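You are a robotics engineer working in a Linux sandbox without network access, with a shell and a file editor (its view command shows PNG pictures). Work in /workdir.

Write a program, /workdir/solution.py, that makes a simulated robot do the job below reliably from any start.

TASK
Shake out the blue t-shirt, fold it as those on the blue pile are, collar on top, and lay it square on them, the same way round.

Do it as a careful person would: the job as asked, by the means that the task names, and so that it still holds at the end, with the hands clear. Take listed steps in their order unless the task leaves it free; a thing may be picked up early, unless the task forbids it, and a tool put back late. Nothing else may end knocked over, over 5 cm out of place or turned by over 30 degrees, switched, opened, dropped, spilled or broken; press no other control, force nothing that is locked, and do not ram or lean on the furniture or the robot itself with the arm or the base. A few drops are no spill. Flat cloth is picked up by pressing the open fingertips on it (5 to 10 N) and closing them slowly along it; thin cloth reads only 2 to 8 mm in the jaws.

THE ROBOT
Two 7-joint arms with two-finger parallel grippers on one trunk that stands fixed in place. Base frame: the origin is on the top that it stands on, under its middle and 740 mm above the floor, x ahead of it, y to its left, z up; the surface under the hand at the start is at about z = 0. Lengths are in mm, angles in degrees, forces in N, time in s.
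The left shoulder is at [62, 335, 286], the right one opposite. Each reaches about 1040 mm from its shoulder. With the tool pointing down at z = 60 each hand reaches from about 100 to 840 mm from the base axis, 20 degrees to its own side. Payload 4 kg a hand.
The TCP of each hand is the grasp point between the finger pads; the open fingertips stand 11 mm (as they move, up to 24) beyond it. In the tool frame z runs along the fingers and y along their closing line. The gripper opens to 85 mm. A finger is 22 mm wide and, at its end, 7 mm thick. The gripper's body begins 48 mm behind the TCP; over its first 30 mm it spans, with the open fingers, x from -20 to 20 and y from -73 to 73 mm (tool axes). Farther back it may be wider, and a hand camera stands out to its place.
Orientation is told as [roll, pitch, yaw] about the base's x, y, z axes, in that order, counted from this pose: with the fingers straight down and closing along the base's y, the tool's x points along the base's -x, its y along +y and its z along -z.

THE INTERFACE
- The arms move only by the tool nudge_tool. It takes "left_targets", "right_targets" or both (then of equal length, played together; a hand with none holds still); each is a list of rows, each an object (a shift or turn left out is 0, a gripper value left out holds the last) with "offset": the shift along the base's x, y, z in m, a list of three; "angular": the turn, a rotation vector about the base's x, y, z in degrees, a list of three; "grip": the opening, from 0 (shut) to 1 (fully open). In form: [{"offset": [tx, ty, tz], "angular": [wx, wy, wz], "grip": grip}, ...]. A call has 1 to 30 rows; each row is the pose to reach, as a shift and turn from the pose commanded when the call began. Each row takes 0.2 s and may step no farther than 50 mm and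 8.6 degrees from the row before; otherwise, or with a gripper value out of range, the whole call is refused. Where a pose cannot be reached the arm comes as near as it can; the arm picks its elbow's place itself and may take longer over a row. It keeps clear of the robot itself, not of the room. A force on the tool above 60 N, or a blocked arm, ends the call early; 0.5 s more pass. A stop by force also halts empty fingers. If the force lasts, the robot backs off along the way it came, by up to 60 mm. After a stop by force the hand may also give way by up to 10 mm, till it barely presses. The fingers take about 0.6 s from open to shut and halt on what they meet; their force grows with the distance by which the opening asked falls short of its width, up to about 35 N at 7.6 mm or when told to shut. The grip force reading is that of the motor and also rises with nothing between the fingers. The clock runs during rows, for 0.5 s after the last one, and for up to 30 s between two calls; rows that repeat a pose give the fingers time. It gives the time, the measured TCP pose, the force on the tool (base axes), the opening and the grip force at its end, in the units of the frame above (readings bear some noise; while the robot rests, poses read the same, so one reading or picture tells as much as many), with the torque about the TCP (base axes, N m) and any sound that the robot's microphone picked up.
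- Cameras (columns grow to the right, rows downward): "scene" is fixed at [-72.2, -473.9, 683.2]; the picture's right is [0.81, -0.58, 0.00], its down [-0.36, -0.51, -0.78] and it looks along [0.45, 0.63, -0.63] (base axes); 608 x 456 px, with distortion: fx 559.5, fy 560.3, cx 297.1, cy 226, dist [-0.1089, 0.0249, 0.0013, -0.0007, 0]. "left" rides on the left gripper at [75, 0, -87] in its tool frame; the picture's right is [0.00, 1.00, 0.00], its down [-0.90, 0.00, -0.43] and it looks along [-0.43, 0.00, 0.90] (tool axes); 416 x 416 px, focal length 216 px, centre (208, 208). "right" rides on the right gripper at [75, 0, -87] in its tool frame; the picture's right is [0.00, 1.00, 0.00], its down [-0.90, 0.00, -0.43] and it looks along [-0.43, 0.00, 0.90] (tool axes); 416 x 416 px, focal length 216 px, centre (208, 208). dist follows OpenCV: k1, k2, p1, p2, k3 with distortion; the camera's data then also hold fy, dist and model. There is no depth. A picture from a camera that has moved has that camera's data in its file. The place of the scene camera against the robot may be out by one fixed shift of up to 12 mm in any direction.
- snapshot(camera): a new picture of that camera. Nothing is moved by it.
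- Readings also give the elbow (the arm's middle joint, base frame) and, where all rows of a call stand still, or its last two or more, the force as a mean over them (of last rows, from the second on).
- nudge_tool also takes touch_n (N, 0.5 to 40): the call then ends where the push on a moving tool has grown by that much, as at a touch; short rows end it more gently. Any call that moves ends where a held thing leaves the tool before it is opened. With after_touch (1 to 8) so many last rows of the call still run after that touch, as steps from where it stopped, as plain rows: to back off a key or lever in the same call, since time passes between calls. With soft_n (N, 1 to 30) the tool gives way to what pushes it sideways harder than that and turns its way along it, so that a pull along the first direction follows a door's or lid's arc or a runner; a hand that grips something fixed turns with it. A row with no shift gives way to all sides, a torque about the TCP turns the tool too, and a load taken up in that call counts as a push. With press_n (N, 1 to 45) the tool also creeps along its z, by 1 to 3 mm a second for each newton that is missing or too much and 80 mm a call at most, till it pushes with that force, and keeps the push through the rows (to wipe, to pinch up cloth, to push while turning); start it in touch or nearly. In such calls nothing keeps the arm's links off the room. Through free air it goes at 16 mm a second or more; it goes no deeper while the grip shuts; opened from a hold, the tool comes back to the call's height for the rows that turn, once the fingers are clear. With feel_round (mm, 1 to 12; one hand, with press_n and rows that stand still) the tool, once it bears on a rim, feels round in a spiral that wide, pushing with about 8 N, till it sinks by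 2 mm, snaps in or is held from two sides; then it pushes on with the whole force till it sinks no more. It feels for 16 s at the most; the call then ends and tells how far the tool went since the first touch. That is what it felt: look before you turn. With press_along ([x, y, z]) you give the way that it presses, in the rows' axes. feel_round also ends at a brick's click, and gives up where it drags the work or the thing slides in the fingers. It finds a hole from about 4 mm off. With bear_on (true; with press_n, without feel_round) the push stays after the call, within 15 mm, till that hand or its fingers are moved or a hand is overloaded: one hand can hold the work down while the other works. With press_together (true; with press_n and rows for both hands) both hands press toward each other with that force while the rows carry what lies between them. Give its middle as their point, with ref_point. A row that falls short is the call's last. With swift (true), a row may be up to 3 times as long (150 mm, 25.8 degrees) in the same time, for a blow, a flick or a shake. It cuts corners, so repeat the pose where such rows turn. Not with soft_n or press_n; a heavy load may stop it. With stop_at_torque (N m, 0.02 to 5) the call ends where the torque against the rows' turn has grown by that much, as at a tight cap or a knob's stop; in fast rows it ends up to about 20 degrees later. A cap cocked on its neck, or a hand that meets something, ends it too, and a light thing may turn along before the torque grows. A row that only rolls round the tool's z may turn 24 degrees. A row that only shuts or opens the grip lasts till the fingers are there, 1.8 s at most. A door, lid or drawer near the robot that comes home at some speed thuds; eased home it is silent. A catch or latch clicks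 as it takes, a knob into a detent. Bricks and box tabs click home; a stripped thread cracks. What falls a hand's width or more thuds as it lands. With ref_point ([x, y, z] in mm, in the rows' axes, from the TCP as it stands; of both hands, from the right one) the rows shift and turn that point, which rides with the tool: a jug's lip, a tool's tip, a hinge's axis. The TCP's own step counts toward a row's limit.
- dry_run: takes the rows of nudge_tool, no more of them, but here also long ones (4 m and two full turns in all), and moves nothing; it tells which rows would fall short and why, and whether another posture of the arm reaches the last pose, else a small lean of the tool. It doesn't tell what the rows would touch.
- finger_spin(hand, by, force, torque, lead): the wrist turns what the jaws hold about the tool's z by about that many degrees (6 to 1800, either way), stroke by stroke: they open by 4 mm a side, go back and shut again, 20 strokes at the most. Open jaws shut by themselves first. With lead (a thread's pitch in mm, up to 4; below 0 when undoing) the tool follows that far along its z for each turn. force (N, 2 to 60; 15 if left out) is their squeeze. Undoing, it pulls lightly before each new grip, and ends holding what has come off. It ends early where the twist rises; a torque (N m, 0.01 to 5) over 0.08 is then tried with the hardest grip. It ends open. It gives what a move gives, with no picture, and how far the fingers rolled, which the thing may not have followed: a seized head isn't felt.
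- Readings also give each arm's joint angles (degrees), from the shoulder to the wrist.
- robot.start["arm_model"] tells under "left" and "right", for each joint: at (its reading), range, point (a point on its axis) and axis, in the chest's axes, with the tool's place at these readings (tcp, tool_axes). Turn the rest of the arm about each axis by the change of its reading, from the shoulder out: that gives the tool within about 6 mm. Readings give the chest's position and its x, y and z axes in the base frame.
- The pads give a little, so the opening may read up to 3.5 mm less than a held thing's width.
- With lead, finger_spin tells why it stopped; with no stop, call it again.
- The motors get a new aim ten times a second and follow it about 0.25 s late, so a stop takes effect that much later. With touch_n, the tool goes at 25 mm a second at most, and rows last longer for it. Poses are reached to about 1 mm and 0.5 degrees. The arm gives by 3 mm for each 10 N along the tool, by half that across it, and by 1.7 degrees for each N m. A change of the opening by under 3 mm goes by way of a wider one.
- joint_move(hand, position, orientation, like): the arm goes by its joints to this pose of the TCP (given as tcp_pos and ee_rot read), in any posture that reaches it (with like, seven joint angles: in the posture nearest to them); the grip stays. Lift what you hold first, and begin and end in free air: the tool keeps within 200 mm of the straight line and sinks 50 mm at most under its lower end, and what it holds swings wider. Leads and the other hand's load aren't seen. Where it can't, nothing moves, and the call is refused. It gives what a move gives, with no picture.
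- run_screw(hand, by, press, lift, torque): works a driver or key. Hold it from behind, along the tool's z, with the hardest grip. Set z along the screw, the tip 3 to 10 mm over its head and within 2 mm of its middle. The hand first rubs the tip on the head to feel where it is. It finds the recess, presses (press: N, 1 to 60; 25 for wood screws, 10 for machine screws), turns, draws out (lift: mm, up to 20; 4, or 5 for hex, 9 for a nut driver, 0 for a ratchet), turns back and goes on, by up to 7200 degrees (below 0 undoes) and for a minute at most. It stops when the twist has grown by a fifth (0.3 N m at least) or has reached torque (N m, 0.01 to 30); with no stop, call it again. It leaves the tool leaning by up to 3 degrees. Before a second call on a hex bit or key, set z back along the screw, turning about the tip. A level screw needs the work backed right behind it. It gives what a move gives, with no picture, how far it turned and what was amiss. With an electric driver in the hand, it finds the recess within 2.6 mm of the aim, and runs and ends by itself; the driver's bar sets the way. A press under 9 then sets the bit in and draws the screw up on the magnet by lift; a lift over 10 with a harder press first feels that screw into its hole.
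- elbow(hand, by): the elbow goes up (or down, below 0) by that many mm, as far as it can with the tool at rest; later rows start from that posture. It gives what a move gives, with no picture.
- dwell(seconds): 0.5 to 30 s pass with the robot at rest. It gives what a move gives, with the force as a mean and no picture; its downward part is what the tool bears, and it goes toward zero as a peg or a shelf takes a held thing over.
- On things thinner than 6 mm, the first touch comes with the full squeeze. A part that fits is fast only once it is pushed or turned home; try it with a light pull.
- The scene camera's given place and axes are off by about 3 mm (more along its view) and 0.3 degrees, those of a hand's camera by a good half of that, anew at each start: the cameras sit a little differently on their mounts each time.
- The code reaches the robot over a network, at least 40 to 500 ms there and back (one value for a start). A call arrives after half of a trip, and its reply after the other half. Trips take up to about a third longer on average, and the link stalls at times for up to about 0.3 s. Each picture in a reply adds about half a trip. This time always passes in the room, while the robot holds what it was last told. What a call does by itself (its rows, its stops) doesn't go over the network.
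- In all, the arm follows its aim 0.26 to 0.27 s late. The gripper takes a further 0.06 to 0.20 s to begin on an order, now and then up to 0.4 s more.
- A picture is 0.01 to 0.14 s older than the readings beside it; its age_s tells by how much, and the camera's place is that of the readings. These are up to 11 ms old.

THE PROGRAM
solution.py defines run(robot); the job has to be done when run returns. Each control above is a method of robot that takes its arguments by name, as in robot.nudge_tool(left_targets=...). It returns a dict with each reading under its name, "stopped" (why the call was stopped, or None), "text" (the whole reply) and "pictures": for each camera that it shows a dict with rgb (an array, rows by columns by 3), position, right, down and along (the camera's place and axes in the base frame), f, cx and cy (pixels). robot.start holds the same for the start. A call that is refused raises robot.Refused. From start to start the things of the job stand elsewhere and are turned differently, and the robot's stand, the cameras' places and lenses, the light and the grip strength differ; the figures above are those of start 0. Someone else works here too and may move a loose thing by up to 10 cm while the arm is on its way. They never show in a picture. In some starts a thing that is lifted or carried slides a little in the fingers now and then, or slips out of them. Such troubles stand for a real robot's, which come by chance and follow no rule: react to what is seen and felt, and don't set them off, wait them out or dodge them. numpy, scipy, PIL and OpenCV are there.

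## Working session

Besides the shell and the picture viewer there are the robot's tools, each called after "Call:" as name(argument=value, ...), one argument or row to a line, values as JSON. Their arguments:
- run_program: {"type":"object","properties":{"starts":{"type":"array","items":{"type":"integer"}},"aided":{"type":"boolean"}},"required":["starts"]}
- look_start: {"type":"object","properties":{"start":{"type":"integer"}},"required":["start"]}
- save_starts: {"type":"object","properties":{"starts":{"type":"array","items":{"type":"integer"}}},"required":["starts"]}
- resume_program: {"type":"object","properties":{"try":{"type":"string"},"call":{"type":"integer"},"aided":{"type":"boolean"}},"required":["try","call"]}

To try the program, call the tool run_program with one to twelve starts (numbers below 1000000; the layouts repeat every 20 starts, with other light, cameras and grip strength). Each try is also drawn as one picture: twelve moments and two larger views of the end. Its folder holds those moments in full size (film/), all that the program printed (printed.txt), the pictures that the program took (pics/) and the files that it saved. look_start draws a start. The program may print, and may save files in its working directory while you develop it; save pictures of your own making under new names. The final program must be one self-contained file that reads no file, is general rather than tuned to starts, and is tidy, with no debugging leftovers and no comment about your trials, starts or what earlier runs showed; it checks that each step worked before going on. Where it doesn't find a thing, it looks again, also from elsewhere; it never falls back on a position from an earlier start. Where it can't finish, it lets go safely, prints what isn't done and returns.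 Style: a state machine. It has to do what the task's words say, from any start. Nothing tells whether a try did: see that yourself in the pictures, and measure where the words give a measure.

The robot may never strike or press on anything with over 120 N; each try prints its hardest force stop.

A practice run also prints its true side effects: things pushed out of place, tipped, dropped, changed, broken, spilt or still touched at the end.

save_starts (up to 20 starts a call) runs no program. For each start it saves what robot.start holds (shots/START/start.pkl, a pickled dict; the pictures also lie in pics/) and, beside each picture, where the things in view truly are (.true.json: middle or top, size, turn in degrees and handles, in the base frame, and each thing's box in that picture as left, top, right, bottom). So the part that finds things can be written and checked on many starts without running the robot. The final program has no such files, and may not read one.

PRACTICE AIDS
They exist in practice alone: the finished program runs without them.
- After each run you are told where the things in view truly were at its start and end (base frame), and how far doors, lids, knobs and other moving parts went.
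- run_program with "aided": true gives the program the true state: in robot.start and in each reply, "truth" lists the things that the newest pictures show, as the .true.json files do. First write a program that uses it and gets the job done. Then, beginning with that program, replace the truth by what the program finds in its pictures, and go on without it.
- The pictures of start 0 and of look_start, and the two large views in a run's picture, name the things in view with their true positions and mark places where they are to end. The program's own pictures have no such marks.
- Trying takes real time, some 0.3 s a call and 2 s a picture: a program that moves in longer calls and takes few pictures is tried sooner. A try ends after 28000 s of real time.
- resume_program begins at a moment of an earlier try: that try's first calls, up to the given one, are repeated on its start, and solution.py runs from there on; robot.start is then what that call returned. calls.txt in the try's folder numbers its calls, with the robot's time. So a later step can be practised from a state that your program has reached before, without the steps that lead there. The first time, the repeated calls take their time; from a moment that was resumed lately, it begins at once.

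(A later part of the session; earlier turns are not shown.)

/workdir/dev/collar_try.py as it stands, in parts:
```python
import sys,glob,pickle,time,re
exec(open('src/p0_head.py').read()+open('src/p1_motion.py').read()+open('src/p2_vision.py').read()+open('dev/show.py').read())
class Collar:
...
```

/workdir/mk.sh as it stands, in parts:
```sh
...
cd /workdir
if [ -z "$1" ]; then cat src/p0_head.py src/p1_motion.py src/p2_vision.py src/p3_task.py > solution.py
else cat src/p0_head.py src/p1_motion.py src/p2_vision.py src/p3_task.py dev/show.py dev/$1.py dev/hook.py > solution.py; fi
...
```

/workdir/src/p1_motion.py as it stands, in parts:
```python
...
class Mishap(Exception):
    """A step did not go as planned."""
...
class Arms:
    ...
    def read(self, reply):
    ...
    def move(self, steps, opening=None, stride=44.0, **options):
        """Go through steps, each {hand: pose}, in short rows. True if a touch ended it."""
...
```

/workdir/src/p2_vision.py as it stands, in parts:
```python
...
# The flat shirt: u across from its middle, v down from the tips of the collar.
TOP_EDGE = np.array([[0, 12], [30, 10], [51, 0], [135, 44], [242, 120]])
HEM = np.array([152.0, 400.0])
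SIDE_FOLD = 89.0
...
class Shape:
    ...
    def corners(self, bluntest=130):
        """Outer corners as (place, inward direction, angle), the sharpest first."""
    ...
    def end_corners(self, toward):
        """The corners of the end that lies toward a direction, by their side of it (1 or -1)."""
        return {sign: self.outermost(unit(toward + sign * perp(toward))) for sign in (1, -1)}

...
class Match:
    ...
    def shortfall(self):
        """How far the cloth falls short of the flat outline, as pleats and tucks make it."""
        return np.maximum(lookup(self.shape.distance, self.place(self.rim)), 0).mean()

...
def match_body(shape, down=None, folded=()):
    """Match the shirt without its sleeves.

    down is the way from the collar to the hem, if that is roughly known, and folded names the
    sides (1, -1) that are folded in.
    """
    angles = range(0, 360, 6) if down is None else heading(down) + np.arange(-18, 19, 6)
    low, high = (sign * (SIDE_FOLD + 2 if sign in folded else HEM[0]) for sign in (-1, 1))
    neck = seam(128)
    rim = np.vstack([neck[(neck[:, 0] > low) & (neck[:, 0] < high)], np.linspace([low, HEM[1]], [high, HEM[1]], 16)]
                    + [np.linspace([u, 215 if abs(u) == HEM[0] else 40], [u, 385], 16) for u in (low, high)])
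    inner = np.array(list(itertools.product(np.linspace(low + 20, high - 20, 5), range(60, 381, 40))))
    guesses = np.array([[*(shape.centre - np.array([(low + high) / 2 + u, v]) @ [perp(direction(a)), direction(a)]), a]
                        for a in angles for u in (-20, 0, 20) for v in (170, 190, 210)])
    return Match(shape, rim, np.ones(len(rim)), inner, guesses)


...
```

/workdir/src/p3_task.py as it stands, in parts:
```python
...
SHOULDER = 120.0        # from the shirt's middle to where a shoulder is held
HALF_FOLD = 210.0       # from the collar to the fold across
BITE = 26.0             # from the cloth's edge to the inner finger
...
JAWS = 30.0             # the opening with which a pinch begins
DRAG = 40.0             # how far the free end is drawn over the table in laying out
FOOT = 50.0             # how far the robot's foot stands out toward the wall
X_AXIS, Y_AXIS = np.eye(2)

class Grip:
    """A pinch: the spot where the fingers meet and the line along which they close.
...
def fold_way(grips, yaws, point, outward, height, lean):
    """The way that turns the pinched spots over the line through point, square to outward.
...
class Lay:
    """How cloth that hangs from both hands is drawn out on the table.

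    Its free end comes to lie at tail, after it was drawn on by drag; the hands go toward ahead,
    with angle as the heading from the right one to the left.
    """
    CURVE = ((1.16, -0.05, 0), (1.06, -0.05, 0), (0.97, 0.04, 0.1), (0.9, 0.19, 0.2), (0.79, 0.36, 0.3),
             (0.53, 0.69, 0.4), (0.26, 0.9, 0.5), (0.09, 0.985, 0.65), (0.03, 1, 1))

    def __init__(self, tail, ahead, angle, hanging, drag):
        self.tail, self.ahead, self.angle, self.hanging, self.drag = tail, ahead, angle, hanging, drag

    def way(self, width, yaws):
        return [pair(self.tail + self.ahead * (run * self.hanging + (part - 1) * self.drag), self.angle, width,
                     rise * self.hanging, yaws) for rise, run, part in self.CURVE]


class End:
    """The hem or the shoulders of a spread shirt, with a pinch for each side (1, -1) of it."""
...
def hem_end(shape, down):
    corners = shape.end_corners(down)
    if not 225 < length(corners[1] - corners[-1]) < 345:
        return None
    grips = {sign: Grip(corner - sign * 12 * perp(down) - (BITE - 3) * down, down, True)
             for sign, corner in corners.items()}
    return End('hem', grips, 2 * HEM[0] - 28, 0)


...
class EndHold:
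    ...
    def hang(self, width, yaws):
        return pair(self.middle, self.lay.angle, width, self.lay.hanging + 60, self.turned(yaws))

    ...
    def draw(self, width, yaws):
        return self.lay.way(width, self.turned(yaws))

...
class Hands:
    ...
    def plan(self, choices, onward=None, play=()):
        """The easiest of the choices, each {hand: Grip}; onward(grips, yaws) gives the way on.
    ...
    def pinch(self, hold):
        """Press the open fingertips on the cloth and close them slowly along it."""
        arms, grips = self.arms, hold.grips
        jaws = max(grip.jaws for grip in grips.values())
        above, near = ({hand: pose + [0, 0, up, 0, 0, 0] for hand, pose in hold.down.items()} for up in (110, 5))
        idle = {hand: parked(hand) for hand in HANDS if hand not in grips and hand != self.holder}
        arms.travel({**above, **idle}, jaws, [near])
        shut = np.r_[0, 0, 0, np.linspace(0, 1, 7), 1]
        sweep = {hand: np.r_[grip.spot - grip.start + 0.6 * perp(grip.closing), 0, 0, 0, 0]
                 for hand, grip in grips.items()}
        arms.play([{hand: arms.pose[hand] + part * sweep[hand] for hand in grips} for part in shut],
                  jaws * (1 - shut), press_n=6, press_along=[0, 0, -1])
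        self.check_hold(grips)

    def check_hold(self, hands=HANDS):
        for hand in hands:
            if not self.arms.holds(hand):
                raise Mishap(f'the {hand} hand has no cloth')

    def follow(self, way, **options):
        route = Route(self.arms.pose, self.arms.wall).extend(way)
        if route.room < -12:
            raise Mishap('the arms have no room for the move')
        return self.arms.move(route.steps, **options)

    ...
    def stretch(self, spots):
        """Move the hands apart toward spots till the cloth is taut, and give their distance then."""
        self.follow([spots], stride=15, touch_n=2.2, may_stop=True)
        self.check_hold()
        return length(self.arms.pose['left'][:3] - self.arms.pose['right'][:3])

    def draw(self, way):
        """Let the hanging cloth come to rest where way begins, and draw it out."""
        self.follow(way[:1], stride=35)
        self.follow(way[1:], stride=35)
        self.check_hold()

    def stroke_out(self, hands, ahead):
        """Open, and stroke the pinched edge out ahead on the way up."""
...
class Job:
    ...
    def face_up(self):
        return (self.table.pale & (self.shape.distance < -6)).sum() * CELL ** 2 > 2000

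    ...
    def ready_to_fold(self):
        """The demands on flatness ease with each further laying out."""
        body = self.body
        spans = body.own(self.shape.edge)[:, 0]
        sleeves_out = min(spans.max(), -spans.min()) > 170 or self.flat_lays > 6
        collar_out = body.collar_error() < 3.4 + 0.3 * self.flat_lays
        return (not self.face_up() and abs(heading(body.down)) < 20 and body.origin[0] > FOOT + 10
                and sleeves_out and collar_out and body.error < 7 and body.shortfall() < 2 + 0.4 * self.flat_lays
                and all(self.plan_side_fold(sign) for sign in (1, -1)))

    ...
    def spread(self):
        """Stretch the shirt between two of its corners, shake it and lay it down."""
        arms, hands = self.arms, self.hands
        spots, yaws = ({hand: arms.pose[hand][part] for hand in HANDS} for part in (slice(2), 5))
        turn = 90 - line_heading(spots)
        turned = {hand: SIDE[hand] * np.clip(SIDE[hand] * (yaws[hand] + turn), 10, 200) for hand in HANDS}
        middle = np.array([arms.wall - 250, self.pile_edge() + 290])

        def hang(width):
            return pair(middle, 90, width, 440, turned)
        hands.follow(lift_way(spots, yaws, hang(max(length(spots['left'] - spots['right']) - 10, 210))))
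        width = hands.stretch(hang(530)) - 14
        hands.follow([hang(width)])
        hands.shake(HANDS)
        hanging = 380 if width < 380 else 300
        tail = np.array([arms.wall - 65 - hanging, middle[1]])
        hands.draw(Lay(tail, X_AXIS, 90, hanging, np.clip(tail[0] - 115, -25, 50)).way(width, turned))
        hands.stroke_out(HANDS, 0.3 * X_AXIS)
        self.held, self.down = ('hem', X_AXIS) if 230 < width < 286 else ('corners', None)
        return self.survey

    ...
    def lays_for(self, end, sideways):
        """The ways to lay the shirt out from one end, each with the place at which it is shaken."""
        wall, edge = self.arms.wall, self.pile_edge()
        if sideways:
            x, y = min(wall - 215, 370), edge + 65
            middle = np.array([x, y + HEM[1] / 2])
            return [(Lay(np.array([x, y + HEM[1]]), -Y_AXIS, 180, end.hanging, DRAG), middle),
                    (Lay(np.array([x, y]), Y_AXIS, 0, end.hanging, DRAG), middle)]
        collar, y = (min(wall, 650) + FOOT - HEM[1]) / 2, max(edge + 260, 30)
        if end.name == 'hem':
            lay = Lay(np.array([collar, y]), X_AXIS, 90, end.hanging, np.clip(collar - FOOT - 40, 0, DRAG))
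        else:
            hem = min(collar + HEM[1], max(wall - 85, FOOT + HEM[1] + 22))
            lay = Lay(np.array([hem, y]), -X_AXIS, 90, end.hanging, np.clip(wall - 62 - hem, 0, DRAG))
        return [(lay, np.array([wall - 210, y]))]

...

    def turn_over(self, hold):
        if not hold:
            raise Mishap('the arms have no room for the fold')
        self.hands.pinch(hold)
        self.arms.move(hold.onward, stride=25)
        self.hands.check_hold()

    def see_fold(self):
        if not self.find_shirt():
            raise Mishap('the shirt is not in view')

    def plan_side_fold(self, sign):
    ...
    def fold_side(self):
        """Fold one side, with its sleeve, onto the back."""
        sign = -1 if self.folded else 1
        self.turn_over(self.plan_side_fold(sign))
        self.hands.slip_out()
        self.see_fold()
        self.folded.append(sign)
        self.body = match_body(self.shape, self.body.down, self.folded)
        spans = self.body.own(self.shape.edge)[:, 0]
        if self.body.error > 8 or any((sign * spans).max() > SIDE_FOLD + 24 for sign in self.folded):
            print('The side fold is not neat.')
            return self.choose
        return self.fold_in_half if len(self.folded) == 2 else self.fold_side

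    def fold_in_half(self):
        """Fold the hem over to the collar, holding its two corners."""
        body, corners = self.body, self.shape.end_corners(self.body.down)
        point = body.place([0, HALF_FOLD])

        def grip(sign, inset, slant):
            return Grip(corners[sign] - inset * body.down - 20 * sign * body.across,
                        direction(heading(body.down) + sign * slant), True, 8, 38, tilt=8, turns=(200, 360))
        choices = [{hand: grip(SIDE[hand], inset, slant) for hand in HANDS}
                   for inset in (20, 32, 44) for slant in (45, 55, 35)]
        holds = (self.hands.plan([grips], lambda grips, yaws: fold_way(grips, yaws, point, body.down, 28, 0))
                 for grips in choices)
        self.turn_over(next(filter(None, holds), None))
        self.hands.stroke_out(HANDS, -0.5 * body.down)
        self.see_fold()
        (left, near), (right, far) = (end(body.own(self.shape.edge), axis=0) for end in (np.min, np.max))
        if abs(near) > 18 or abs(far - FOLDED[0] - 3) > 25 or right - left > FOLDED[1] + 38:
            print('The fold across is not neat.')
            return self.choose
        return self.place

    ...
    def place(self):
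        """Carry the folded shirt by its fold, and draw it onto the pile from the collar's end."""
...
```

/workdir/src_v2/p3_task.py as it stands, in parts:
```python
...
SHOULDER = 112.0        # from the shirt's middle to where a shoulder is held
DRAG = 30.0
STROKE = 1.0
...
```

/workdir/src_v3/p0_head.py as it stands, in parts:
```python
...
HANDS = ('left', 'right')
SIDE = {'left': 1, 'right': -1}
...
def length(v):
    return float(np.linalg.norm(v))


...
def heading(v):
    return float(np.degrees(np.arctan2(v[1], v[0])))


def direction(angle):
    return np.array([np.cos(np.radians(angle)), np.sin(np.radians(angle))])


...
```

View /tmp/a.png

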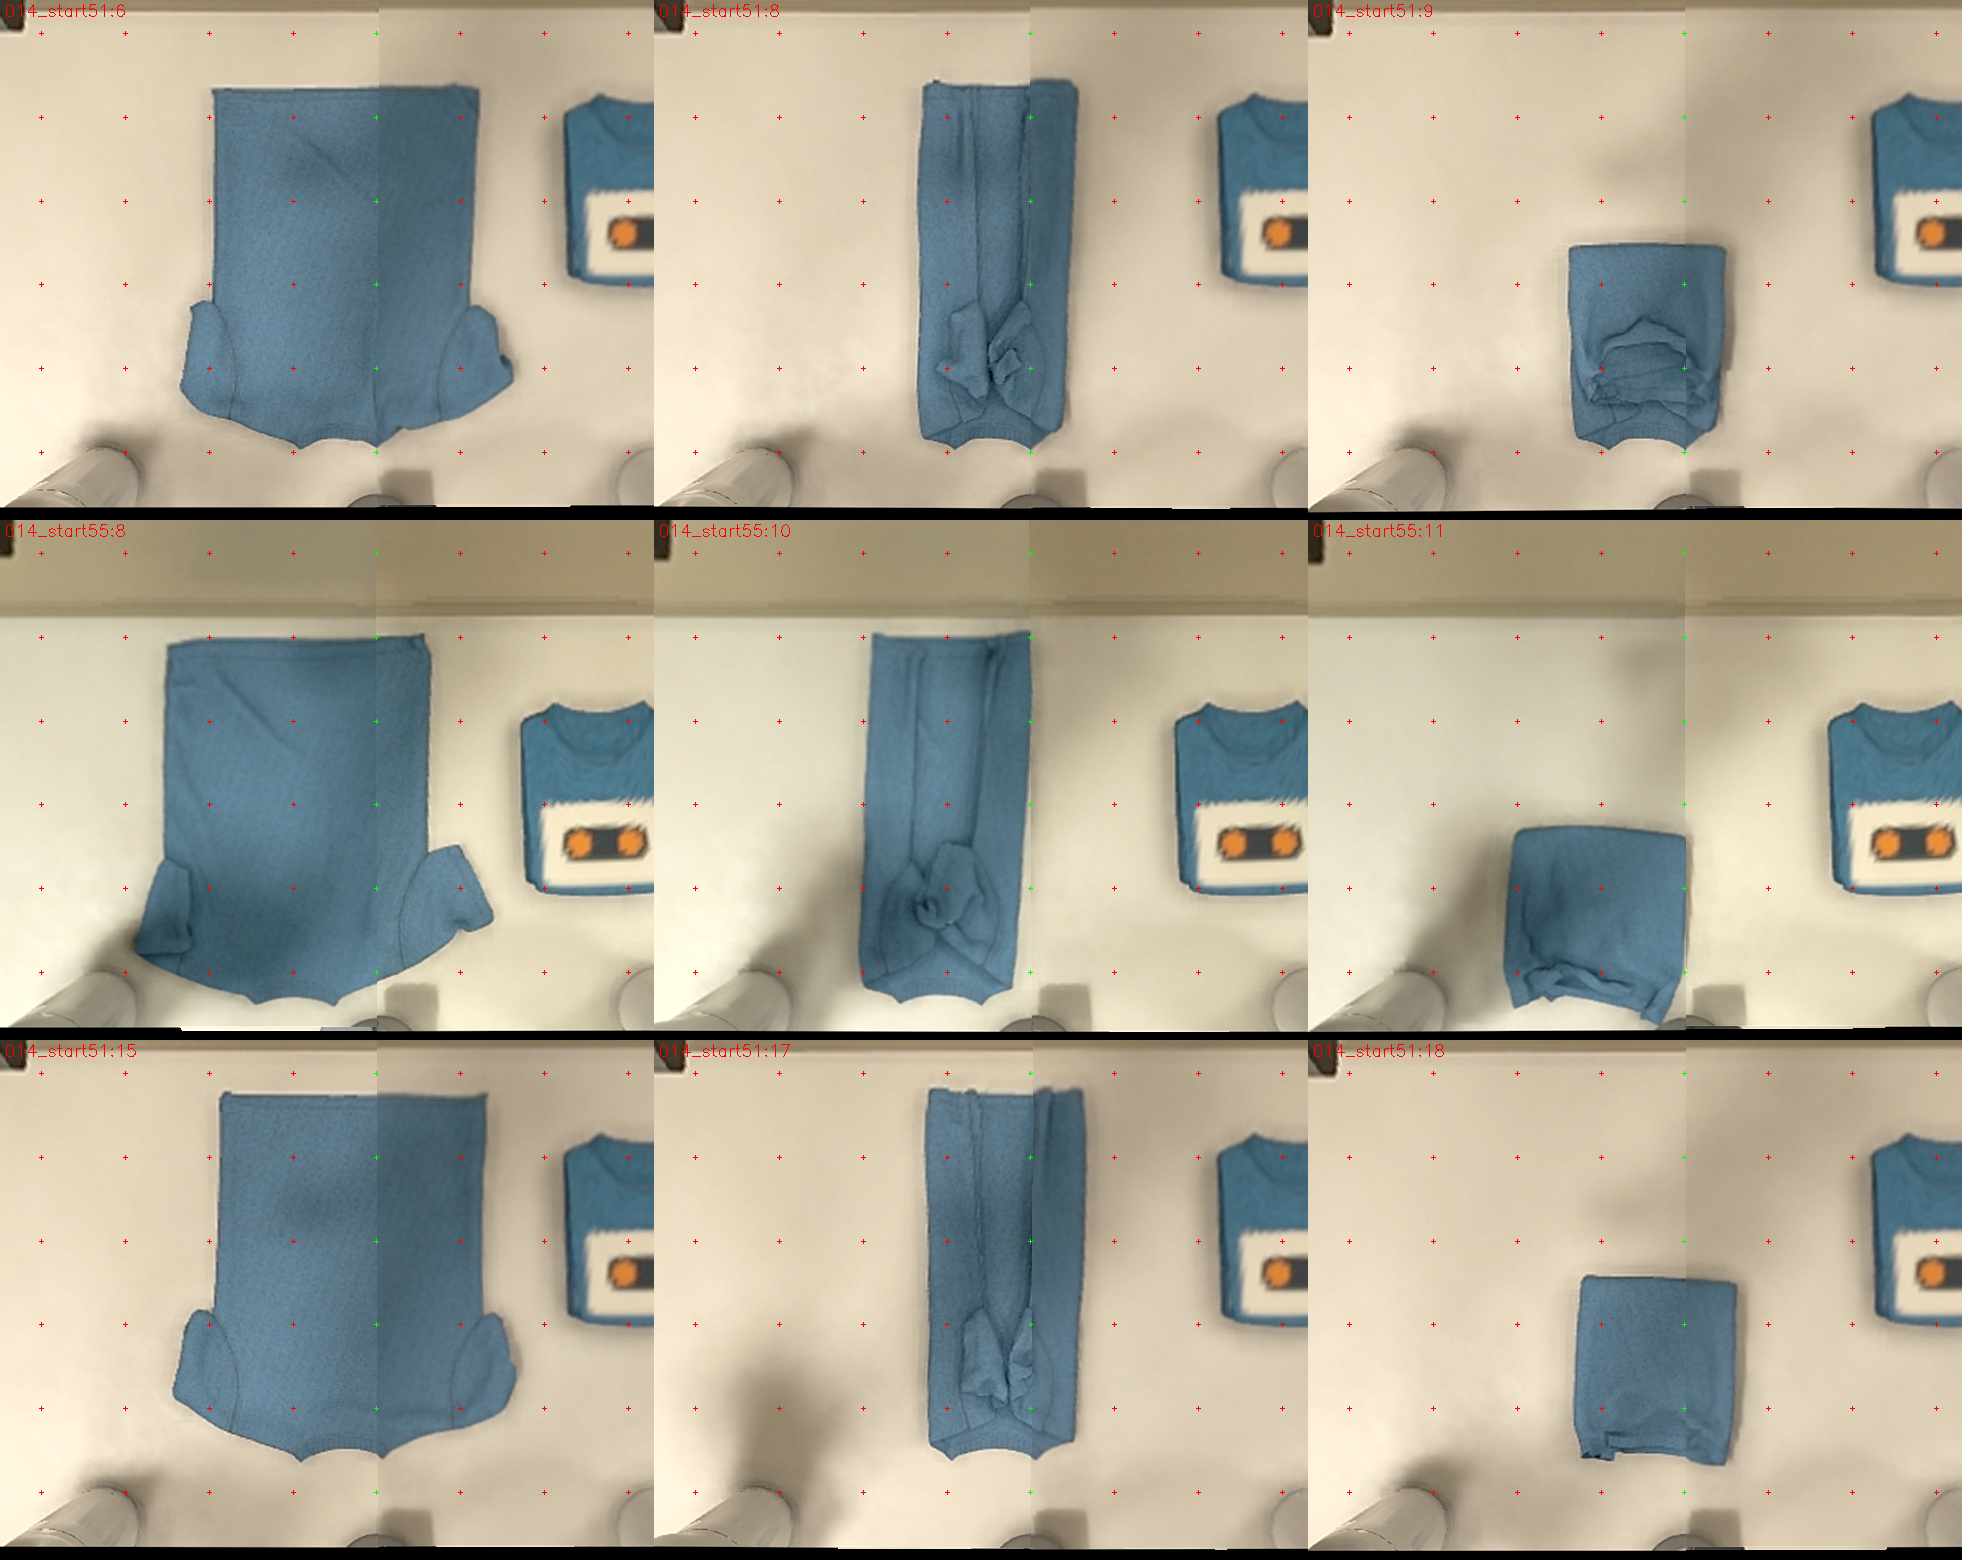

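View /tmp/b.png

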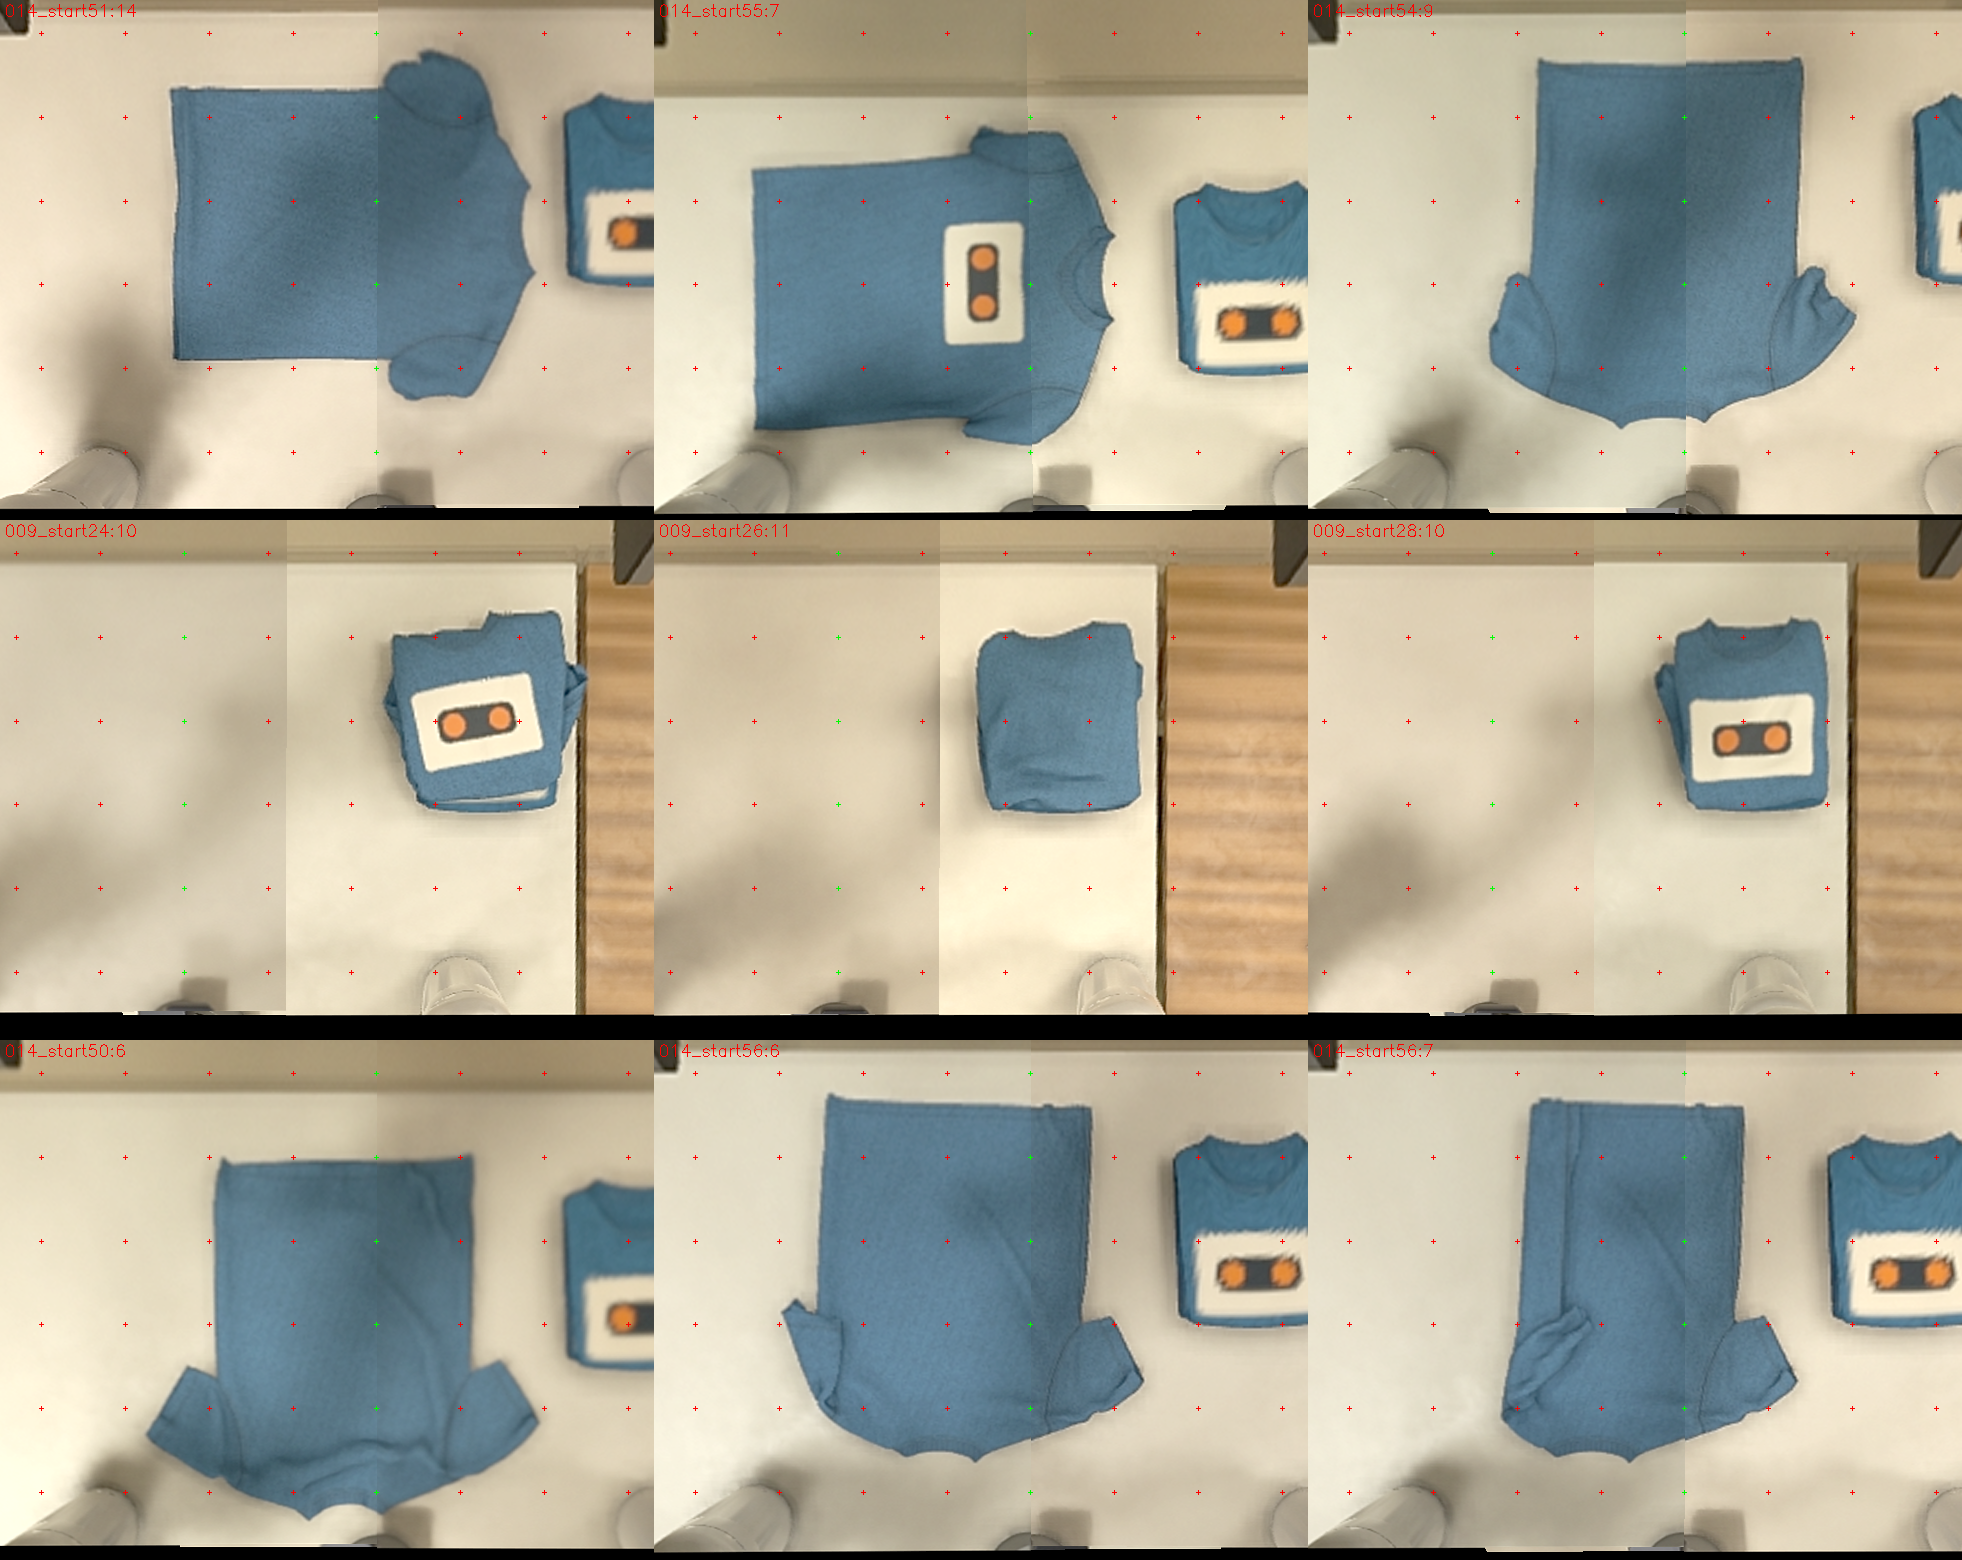

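```bash
cd /workdir && grep -B7 -A4 "MISHAP in spread the left" runs/014_start59/log.txt | head -34 | cut -c1-330; grep -B7 -A1 "MISHAP in spread the left" runs/014_start55/log.txt | head -9 | cut -c1-330; echo; for s in 50 54 56; do grep -A4 "== take_back" runs/014_start$s/log.txt | head -5 | cut -c1-250; done; for s in 51 55; do grep -A7 "== fold_in_half" runs/014_start$s/log.txt | grep "P t=\|PINCH\|nudge2[4-9]" | cut -c1-250; done
```

```text
45 [spread] nudge13 t=128.4 w=34 c=0.1 | L 280 309 460 r -1 -10 96 F -1 0 0 o=2.0 q 4 -10 -11 88 8 104 72 | R 282 -71 462 r 6 8 -55 F -0 0 -1 o=3.2 q 4 0 -38 79 -7 94 82
46 [spread] nudge6T t=131.2 w=27 c=0.0 | L 281 346 462 r -1 -10 96 F 0 -2 0 o=2.0 q 2 -11 -5 89 9 104 80 | R 281 -107 463 r 6 8 -55 F 1 3 -0 o=3.2 q 0 -4 -32 82 -11 96 90 STOP stopped in row 4 (left hand): the force on the tool changed by as much as was asked; the commanded pose now lies on the row's line
47 [spread] nudge2 t=132.4 w=23 c=0.0 | L 279 343 463 r 0 0 95 F 1 -1 1 o=2.0 q -0 -12 3 88 0 104 87 | R 280 -102 463 r 5 8 -55 F -0 1 0 o=3.2 q 1 -3 -34 81 -10 96 88
48 [spread] nudge5S t=134.8 w=31 c=0.0 | L 278 343 461 r 0 0 95 F 0 -2 -1 o=2.0 q 1 -12 3 88 1 104 87 | R 279 -106 463 r 6 8 -55 F -0 2 0 o=3.2 q 3 -4 -32 82 -10 96 89
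49 [spread] nudge6 t=137.6 w=31 c=0.0 | L 103 344 368 r 10 -1 95 F -0 -1 0 o=2.0 q -1 -31 3 116 2 105 88 | R 98 -102 371 r 6 8 -55 F 0 2 1 o=3.2 q 6 -29 -35 110 -24 88 86
50 [spread] nudge26 t=139.3 w=20 c=0.1 | L 111 345 356 r 28 2 96 F -0 -0 -0 o=2.0 q 0 -16 8 117 1 106 92 | R 100 -101 350 r 6 8 -55 F -0 1 0 o=3.2 q 6 -28 -36 113 -24 84 87
   !! left hand out of reach, approached as far as the arm can: row 4 (row 4: the arm would meet the robot's body; short by 9.0 mm and 9.0 degrees)
MISHAP in spread the left hand fell short by 490 mm
== recover
51 [recover] nudge1 t=140.4 w=12 c=0.0 | L 110 345 356 r 28 2 96 F 0 -1 0 o=2.0 q 0 -16 8 117 1 106 92 | R 100 -101 350 r 6 8 -55 F -0 1 -0 o=3.2 q 6 -28 -36 113 -24 84 87
52 [recover] nudge1 t=141.8 w=16 c=0.0 | L 111 345 355 r 28 2 96 F 1 0 -1 o=2.0 q 0 -16 8 117 1 106 92 | R 100 -101 350 r 6 8 -55 F -0 0 0 o=44.9 q 6 -28 -36 113 -24 84 87
53 [recover] nudge1 t=142.9 w=6 c=0.0 | L 111 345 355 r 28 2 96 F -0 -0 -0 o=2.0 q 0 -16 8 117 1 106 92 | R 100 -101 351 r 6 8 -55 F -0 -1 0 o=44.9 q 6 -28 -36 113 -24 84 86
--
62 [spread] nudge13 t=173.1 w=31 c=0.1 | L 280 318 460 r -7 7 45 F 0 -1 -0 o=2.0 q -48 -13 -26 89 -15 106 154 | R 280 -73 460 r 0 -0 -47 F 0 0 0 o=3.6 q 38 5 -13 74 1 102 83
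63 [spread] nudge5T t=175.8 w=23 c=0.0 | L 280 355 464 r -3 3 45 F 0 -4 0 o=2.0 q -48 -12 -25 87 -9 106 156 | R 280 -109 462 r -0 -0 -47 F -0 4 0 o=4.0 q 35 1 -10 77 0 102 88 STOP stopped in row 4 (left hand): the force on the tool changed by as much as was asked; the commanded pose now lies on the row's line
64 [spread] nudge1 t=176.8 w=7 c=0.0 | L 280 346 463 r 0 -0 46 F -0 -2 0 o=2.0 q -46 -14 -28 87 -6 104 152 | R 281 -103 463 r -0 -0 -47 F 0 2 -1 o=4.0 q 35 2 -11 76 0 102 87
65 [spread] nudge5S t=179.1 w=15 c=0.0 | L 278 347 464 r 0 -0 46 F 0 -2 -1 o=2.0 q -33 -12 -20 88 -4 104 147 | R 280 -103 465 r 0 -0 -47 F -0 1 1 o=4.0 q 34 2 -12 76 0 103 87
66 [spread] nudge6 t=181.1 w=14 c=0.0 | L 104 345 373 r 7 7 46 F 0 -2 1 o=2.0 q -28 -31 -6 115 1 105 157 | R 101 -103 370 r -7 7 -48 F 0 1 -0 o=3.8 q 40 -10 -21 104 -12 90 72
67 [spread] nudge22 t=182.4 w=11 c=0.1 | L 106 345 361 r 13 12 47 F 0 -2 1 o=2.0 q -28 -25 -10 116 1 105 154 | R 104 -104 350 r -7 7 -48 F 0 2 0 o=3.8 q 40 -9 -21 107 -12 86 73
   !! left hand out of reach, approached as far as the arm can: row 2 (row 2: the arm would meet the robot's body; short by 11.0 mm and 6.0 degrees)
MISHAP in spread the left hand fell short by 493 mm
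== recover
68 [recover] nudge1 t=183.5 w=9 c=0.0 | L 106 345 361 r 13 12 47 F -1 -1 1 o=2.0 q -28 -25 -10 116 1 105 154 | R 104 -104 350 r -7 7 -48 F 0 1 0 o=3.8 q 40 -9 -21 107 -12 86 73
69 [recover] nudge1 t=184.9 w=20 c=0.0 | L 106 345 361 r 13 12 47 F 1 0 1 o=2.0 q -28 -25 -10 116 1 105 154 | R 104 -104 350 r -7 7 -48 F 0 0 0 o=44.8 q 40 -9 -21 107 -12 86 73
70 [recover] nudge1 t=186.0 w=11 c=0.0 | L 106 345 361 r 13 12 47 F 1 -0 -0 o=2.0 q -28 -25 -10 116 1 105 154 | R 104 -104 350 r -7 7 -48 F 1 0 0 o=44.8 q 40 -9 -21 107 -12 86 73
--
79 [spread] nudge14 t=217.6 w=35 c=0.1 | L 280 324 463 r -6 8 57 F -0 -1 -0 o=2.0 q -73 -16 -39 88 -19 110 153 | R 280 -79 460 r -0 0 -10 F -0 0 -0 o=4.5 q 50 4 2 75 -0 102 122
80 [spread] nudge5T t=219.9 w=16 c=0.0 | L 280 351 462 r -3 5 57 F -0 -3 -0 o=2.0 q -72 -15 -38 87 -15 108 154 | R 281 -105 461 r 0 0 -10 F -0 2 -1 o=4.5 q 48 1 3 77 -0 102 125 STOP stopped in row 3 (right hand): the force on the tool changed by as much as was asked; the commanded pose now lies on the row's lin
81 [spread] nudge1 t=220.9 w=7 c=0.0 | L 280 343 463 r 0 -0 58 F 0 -2 -0 o=2.0 q -72 -18 -41 87 -12 106 150 | R 279 -98 463 r -0 -0 -10 F -0 1 -0 o=4.5 q 49 2 2 76 0 102 124
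82 [spread] nudge5S t=223.2 w=14 c=0.0 | L 284 341 462 r 0 -0 58 F -0 -2 0 o=2.0 q -59 -15 -37 87 -9 105 143 | R 280 -101 464 r -0 -0 -10 F -0 2 0 o=4.5 q 48 1 2 76 0 102 124
83 [spread] nudge6 t=225.2 w=13 c=0.0 | L 106 342 371 r 8 5 58 F -0 -3 -1 o=2.0 q -40 -32 -11 115 -1 105 154 | R 101 -100 370 r 0 0 -10 F 0 1 -1 o=4.5 q 59 -11 -16 104 -3 87 96
84 [spread] nudge24 t=228.2 w=18 c=0.1 | L 111 343 353 r 24 15 61 F 1 -1 0 o=2.0 q -8 -15 -2 117 2 106 128 | R 99 -96 348 r -0 0 -10 F -1 2 -0 o=4.5 q 59 -10 -16 107 -3 82 95
   !! left hand out of reach, approached as far as the arm can: row 4 (row 4: the arm would meet the robot's body; short by 6.0 mm and 6.0 degrees)
MISHAP in spread the left hand fell short by 488 mm
131 [spread] nudge13 t=369.4 w=70 c=0.1 | L 273 334 463 r -6 8 57 F -1 -1 0 o=4.9 q -34 -12 -13 89 -12 106 141 | R 276 -95 459 r 0 -0 -128 F -0 0 0 o=3.2 q 25 3 -24 76 1 102 4
132 [spread] nudge4T t=371.5 w=31 c=0.0 | L 276 361 462 r -3 4 57 F 0 -3 -1 o=4.9 q -34 -11 -13 88 -7 105 141 | R 276 -122 461 r -0 -0 -128 F -2 2 -1 o=3.2 q 22 -0 -21 78 -0 102 9 STOP stopped in row 3 (right hand): the force on the tool changed by as much as was asked; the commanded pose now lies on the row's lin
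133 [spread] nudge1 t=373.1 w=22 c=0.0 | L 276 354 463 r 0 0 57 F 1 -1 -0 o=4.9 q -32 -12 -18 88 -4 104 137 | R 276 -115 463 r 0 0 -128 F -0 1 -0 o=3.2 q 23 0 -22 78 0 102 7
134 [spread] nudge5S t=375.0 w=32 c=0.0 | L 277 352 465 r 0 0 57 F 0 -1 -0 o=4.9 q -30 -12 -16 87 -4 104 136 | R 276 -115 466 r 0 0 -128 F -0 0 -1 o=3.2 q 23 0 -22 77 0 102 7
135 [spread] nudge6 t=376.9 w=35 c=0.0 | L 105 353 370 r 8 5 58 F 0 -2 -1 o=4.9 q -32 -31 -6 116 1 104 149 | R 99 -113 371 r -0 0 -128 F -1 2 0 o=3.2 q 29 -16 -34 105 -9 88 -10
136 [spread] nudge25 t=379.3 w=43 c=0.1 | L 112 356 348 r 23 22 62 F 1 -0 2 o=4.9 q -15 -11 2 118 2 106 139 | R 100 -114 349 r -0 0 -128 F -1 0 -0 o=3.2 q 29 -16 -35 109 -9 84 -10
   !! left hand out of reach, approached as far as the arm can: row 4 (row 4: the arm would meet the robot's body; short by 4.0 mm and 3.0 degrees)
MISHAP in spread the left hand fell short by 482 mm
== recover

== take_back
PINCH cost 0.8 {'right': [313.0, -307.0, 67.0, 7.0, 0.0, -180.0]}
102 [take_back] nudge23 t=297.8 w=4 c=0.4 | L 382 440 367 r 0 0 44 F -0 -0 -0 o=50.4 q -24 4 -6 91 0 85 154 | R 307 -300 224 r -2 -6 -159 F 0 1 0 o=50.0 q -4 3 -10 121 -0 62 14
103 [take_back] nudge6 t=299.7 w=4 c=0.0 | L 390 489 353 r 0 0 50 F 0 -0 0 o=50.4 q -28 8 -2 90 0 83 156 | R 316 -306 95 r 0 -7 -180 F -0 0 0 o=50.0 q -3 21 -9 131 5 35 -10
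104 [take_back] nudge11P t=303.1 w=28 c=0.0 | L 390 489 353 r 0 0 50 F 1 1 -1 o=50.4 q -28 8 -2 90 0 83 156 | R 316 -314 75 r 0 -7 -180 F 1 0 1 o=0.0 q -3 24 -8 133 6 30 -9
== take_back
PINCH cost 0.6 {'right': [364.0, -356.0, 67.0, 0.0, 0.0, -180.0]}
144 [take_back] nudge23 t=410.8 w=6 c=0.5 | L 381 439 368 r -0 0 44 F -0 1 1 o=50.2 q -9 3 11 92 -1 85 156 | R 358 -350 231 r 0 0 -159 F 0 -1 0 o=50.0 q -0 4 4 118 -0 58 25
145 [take_back] nudge6 t=412.6 w=2 c=0.0 | L 392 490 354 r 0 -0 50 F -0 0 0 o=50.2 q -13 8 15 90 -2 83 158 | R 362 -355 96 r 0 -0 -180 F 0 0 -0 o=50.0 q -1 21 5 130 -4 30 9
146 [take_back] nudge11P t=415.9 w=33 c=0.0 | L 392 490 354 r 0 -0 50 F -1 0 1 o=50.2 q -13 8 15 90 -2 83 158 | R 362 -362 76 r -0 -0 -180 F -0 0 2 o=2.2 q -3 24 4 131 -4 26 11
== take_back
PINCH cost 0.2 {'right': [362.0, -257.0, 67.0, 0.0, 0.0, 0.0]}
101 [take_back] nudge14 t=281.7 w=3 c=0.5 | L 391 491 354 r 0 -0 50 F -1 0 -0 o=50.3 q 6 8 38 91 -5 83 162 | R 359 -257 95 r 0 0 -0 F 1 0 -0 o=50.3 q 10 22 -4 129 2 30 164
102 [take_back] nudge11P t=284.6 w=17 c=0.0 | L 391 491 354 r 0 -0 50 F -0 -0 -0 o=50.3 q 6 8 38 91 -5 83 162 | R 359 -264 82 r 0 0 -0 F 1 1 1 o=0.0 q 8 23 -4 130 3 26 165
MISHAP in check_hold the right hand has no cloth
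PINCH cost 123.5 {'left': [529.0, 114.0, 8.0, 1.0, 11.0, 314.0], 'right': [527.0, -41.0, 8.0, 1.0, -11.0, -316.0]}
75 [fold_in_half] nudge26 t=214.2 w=9 c=0.0 | L 529 119 36 r -8 -7 -45 F 0 -1 -0 o=37.4 q 17 45 -1 95 -16 38 -139 | R 527 -45 35 r 8 -7 44 F 0 0 0 o=38.3 q 48 52 37 91 -51 53 -123
76 [fold_in_half] nudge11P t=217.6 w=39 c=0.0 | L 516 105 27 r -8 -7 -45 F 0 -0 6 o=3.6 q 19 45 -1 97 -17 35 -140 | R 516 -30 27 r 8 -7 44 F 0 -0 5 o=3.3 q 49 52 36 92 -52 51 -124
PINCH cost 122.8 {'left': [570.0, 109.0, 8.0, -9.0, 21.0, 314.0], 'right': [568.0, -49.0, 8.0, -10.0, -20.0, -316.0]}
174 [fold_in_half] nudge26 t=494.3 w=6 c=0.0 | L 567 116 34 r -9 -21 -45 F 0 0 0 o=38.3 q 16 45 5 101 -48 30 -104 | R 564 -57 36 r 9 -21 42 F -0 -0 0 o=38.6 q 22 46 3 100 -46 25 -116
175 [fold_in_half] nudge11P t=497.1 w=25 c=0.0 | L 554 104 28 r -8 -21 -45 F 1 1 5 o=3.4 q 16 45 3 103 -50 26 -103 | R 552 -43 28 r 8 -21 42 F 1 -2 6 o=3.4 q 24 46 2 101 -48 22 -116
177 [fold_in_half] nudge25 t=503.0 w=63 c=0.0 | L 164 105 47 r -7 -7 -136 F 0 0 0 o=2.7 q 48 29 -9 137 -10 20 -90 | R 160 -30 46 r 1 -14 134 F -0 -1 0 o=3.4 q 45 32 -17 134 -21 13 -85
PINCH cost 210.1 {'left': [492.0, 177.0, 8.0, -22.0, 36.0, 312.0], 'right': [495.0, 14.0, 8.0, -20.0, -29.0, -318.0]}
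101 [fold_in_half] nudge26 t=277.5 w=7 c=0.0 | L 483 192 28 r -10 -42 -44 F -0 1 -0 o=37.6 q -9 47 -2 131 -113 41 -12 | R 486 3 33 r 9 -35 39 F -0 -0 -0 o=38.5 q -6 61 -54 120 -50 -30 -101
102 [fold_in_half] nudge11P t=280.3 w=30 c=0.0 | L 471 181 27 r -9 -42 -44 F 1 2 6 o=3.2 q -6 48 -1 134 -118 43 -7 | R 474 18 28 r 9 -35 40 F -1 -1 6 o=3.5 q -4 63 -55 121 -48 -34 -103
104 [fold_in_half] nudge29 t=287.9 w=81 c=0.0 | L 90 173 46 r -15 13 -139 F 0 0 -0 o=2.6 q 84 31 2 140 2 29 -127 | R 92 45 39 r 41 -31 120 F 0 -0 -0 o=3.6 q 50 55 -6 103 -39 61 -72
```

```bash
cd /workdir && cp -r src src_v4 && python - <<'E'
p='src/p2_vision.py'; s=open(p).read()
s=s.replace("TOP_EDGE = np.array([[0, 12], [30, 10], [51, 0], [135, 44], [242, 120]])\nHEM = np.array([152.0, 400.0])","TOP_EDGE = np.array([[0, 12], [30, 10], [51, 0], [135, 44], [242, 120]])\nHEM = np.array([155.0, 428.0])")
s=s.replace("[u, 385], 16)","[u, 410], 16)").replace("range(60, 381, 40)","range(60, 421, 45)").replace("for v in (170, 190, 210)]","for v in (185, 205, 225)]")
open(p,'w').write(s)
p='src/p3_task.py'; s=open(p).read()
def rep(a,b):
    global s
    assert a in s,a
    s=s.replace(a,b)
rep("HALF_FOLD = 210.0  ","HALF_FOLD = 210.0  ")
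rep("DRAG = 40.0 ","DRAG = 30.0 ")
rep("FOOT = 50.0             # how far the robot's foot stands out toward the wall\n","")
rep("""    CURVE = ((1.16, -0.05, 0), (1.06, -0.05, 0), (0.97, 0.04, 0.1), (0.9, 0.19, 0.2), (0.79, 0.36, 0.3),
             (0.53, 0.69, 0.4), (0.26, 0.9, 0.5), (0.09, 0.985, 0.65), (0.03, 1, 1))""",
"""    CURVE = ((1.08, 0, 0), (0.98, 0, 0), (0.9, 0.09, 0.1), (0.83, 0.23, 0.2), (0.73, 0.39, 0.3),
             (0.49, 0.7, 0.4), (0.24, 0.9, 0.5), (0.085, 0.985, 0.65), (0.03, 1, 1))""")
rep("self.lay.hanging + 60,","self.lay.hanging + 35,")
rep("return End('hem', grips, 2 * HEM[0] - 28, 0)","return End('hem', grips, 2 * HEM[0] - 34, 0)")
rep("""        hanging = 380 if width < 380 else 300
        tail = np.array([arms.wall - 65 - hanging, middle[1]])
        hands.draw(Lay(tail, X_AXIS, 90, hanging, np.clip(tail[0] - 115, -25, 50)).way(width, turned))
""","""        hanging, nearest = (405, 92) if width < 380 else (322, 170)
        tail = np.array([arms.wall - 65 - hanging, middle[1]])
        hands.draw(Lay(tail, X_AXIS, 90, hanging, min(tail[0] - nearest, DRAG)).way(width, turned))
""")
rep("x, y = min(wall - 215, 370), edge + 65","x, y = min(wall - 215, 370), edge + 50")
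rep("""        collar, y = (min(wall, 650) + FOOT - HEM[1]) / 2, max(edge + 260, 30)
        if end.name == 'hem':
            lay = Lay(np.array([collar, y]), X_AXIS, 90, end.hanging, np.clip(collar - FOOT - 40, 0, DRAG))
        else:
            hem = min(collar + HEM[1], max(wall - 85, FOOT + HEM[1] + 22))
            lay = Lay(np.array([hem, y]), -X_AXIS, 90, end.hanging, np.clip(wall - 62 - hem, 0, DRAG))
""","""        collar, y = (min(wall, 650) - HEM[1] + 33) / 2, max(edge + 260, 30)
        if end.name == 'hem':
            lay = Lay(np.array([collar, y]), X_AXIS, 90, end.hanging, min(collar - 70, DRAG))
        else:
            hem = collar + HEM[1]
            lay = Lay(np.array([hem, y]), -X_AXIS, 90, end.hanging, min(wall - 40 - hem, DRAG))
""")
rep("""        return (not self.face_up() and abs(heading(body.down)) < 20 and body.origin[0] > FOOT + 10
                and sleeves_out and collar_out and body.error < 7 and body.shortfall() < 2 + 0.4 * self.flat_lays
                and all(self.plan_side_fold(sign) for sign in (1, -1)))""",
"""        return (not self.face_up() and abs(heading(body.down)) < 20 and sleeves_out and collar_out
                and body.error < 7 and body.shortfall() < 2 + 0.4 * self.flat_lays
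                and all(self.plan_side_fold(sign) for sign in (1, -1))
                and self.plan_half_fold({sign: body.place([sign * SIDE_FOLD, HEM[1] + 4]) for sign in (1, -1)}))""")
old=s[s.index("    def turn_over(self, hold):"):s.index("    def see_fold(self):")]
rep(old,"""    def take_to_fold(self, hold):
        if not hold:
            raise Mishap('the arms have no room for the fold')
        self.hands.pinch(hold)
        return hold

""")
rep("""        self.turn_over(self.plan_side_fold(sign))
""","""        self.arms.move(self.take_to_fold(self.plan_side_fold(sign)).onward, stride=25)
        self.hands.check_hold()
""")
old=s[s.index("    def fold_in_half(self):"):s.index("        self.hands.stroke_out(HANDS, -0.5 * body.down)")]
rep(old,'''    def half_fold_way(self, grips, yaws, wider=0.0):
        body = self.body
        way = fold_way(grips, yaws, body.place([0, HALF_FOLD]), body.down, 28, 0)
        return [{hand: (*(spot[:2] + SIDE[hand] * body.across * wider / 2), *spot[2:]) for hand, spot in spots.items()}
                for spots in way]

    def plan_half_fold(self, corners):
        body = self.body

        def grip(sign, inset, slant):
            return Grip(corners[sign] - inset * body.down - 20 * sign * body.across,
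                        direction(heading(body.down) + sign * slant), True, 8, 38, tilt=8, turns=(200, 360))
        holds = (self.hands.plan([{hand: grip(SIDE[hand], inset, slant) for hand in HANDS}], self.half_fold_way)
                 for inset in (20, 32) for slant in (45, 55, 35))
        return next(filter(None, holds), None)

    def fold_in_half(self):
        """Fold the hem over to the collar, holding it taut by its two corners."""
        body, hands = self.body, self.hands
        hold = self.take_to_fold(self.plan_half_fold(self.shape.end_corners(body.down)))
        self.arms.move(hold.onward[:1], stride=25)
        width = length(hold.grips['left'].spot - hold.grips['right'].spot)
        wider = hands.stretch(self.half_fold_way(hold.grips, hold.yaws, 34)[0]) - width - 6
        hands.follow(self.half_fold_way(hold.grips, hold.yaws, wider)[1:], stride=25)
        hands.check_hold()
''')
rep("        self.hands.stroke_out(HANDS, -0.5 * body.down)","        hands.stroke_out(HANDS, -0.5 * body.down)")
rep("shut = np.r_[0, 0, 0, np.linspace(0, 1, 7), 1]","shut = np.r_[[0] * (3 if jaws <= JAWS else 7), np.linspace(0, 1, 7), 1]")
open(p,'w').write(s)
E
cat dev/rec2.py; awk '$2>208 && $2<218' runs/014_start56/calls.txt;  awk '$2>258 && $2<273' runs/014_start55/calls.txt; awk '$2>203 && $2<218' runs/014_start50/calls.txt
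```

```text
import sys,glob,pickle,re
exec(''.join(open(f'src/{f}.py').read() for f in ('p0_head','p1_motion','p2_vision')))
exec(open('dev/show.py').read())
ims=[]
for d in sorted(sum((glob.glob(f'runs/{r}_*') for r in sys.argv[1:]),[])):
    log=open(d+'/log.txt').read().split('\n')
    for k in range(1,40):
        try: L=pickle.load(open(f'{d}/look{k}.pkl','rb'))
        except FileNotFoundError: break
        P=Plan(L['pictures'],3); T=Plan(L['pictures'],39); st=find_stacks(T)
        if k==1: pile=st[0]; print(d,'wall',P.wall(pile.centre[0]+125),len(st),pile.centre.round())
        sh=Shape(P.cloth()&(1-paint(pile.outline(24))))
        if len(L['pictures'])<2 or sh.area<55000 or L.get('state','survey')!='survey': continue
        w=0
        for l in log:
            m=re.match(r'(\d+) \[\w+\] \w+T .*L (-?\d+) (-?\d+).*R (-?\d+) (-?\d+)',l)
            if m and int(m[1])<L.get('n',0): a=list(map(int,m.groups())); w=np.hypot(a[1]-a[3],a[2]-a[4])
        b=match_body(sh); g=match_collar(sh); a0=heading(b.down) if b.error<11 else 0; c=match_collar(sh,a0); e=sh.end_corners(direction(a0))
        print(d[5:].replace('_start',':'),k,str(L.get('done'))[:6],f"w {w:.0f} area {sh.area/1000:.0f} body {b.error:.1f}@{heading(b.down):.0f} glob {g.error:.1f}@{heading(g.down):.0f} prior {c.error:.1f}@{heading(c.down):.0f} v{b.own(c.origin)[1]:.0f} hem {length(e[1]-e[-1]):.0f} sq {int(sh.has_square_end(np.array([-1.,0])))} depth {np.ptp(sh.edge[:,0]):.0f} pale {int(((sh.distance<-6)&P.pale).sum()*4)}")
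71 209.8 s nudge_tool
72 211.1 s nudge_tool
73 211.3 s snapshot
74 211.6 s snapshot
75 217.4 s nudge_tool
99 264.2 s joint_move
100 271.1 s nudge_tool
72 204.0 s nudge_tool
73 211.9 s nudge_tool
74 214.6 s nudge_tool
75 214.8 s snapshot
76 215.1 s snapshot
```

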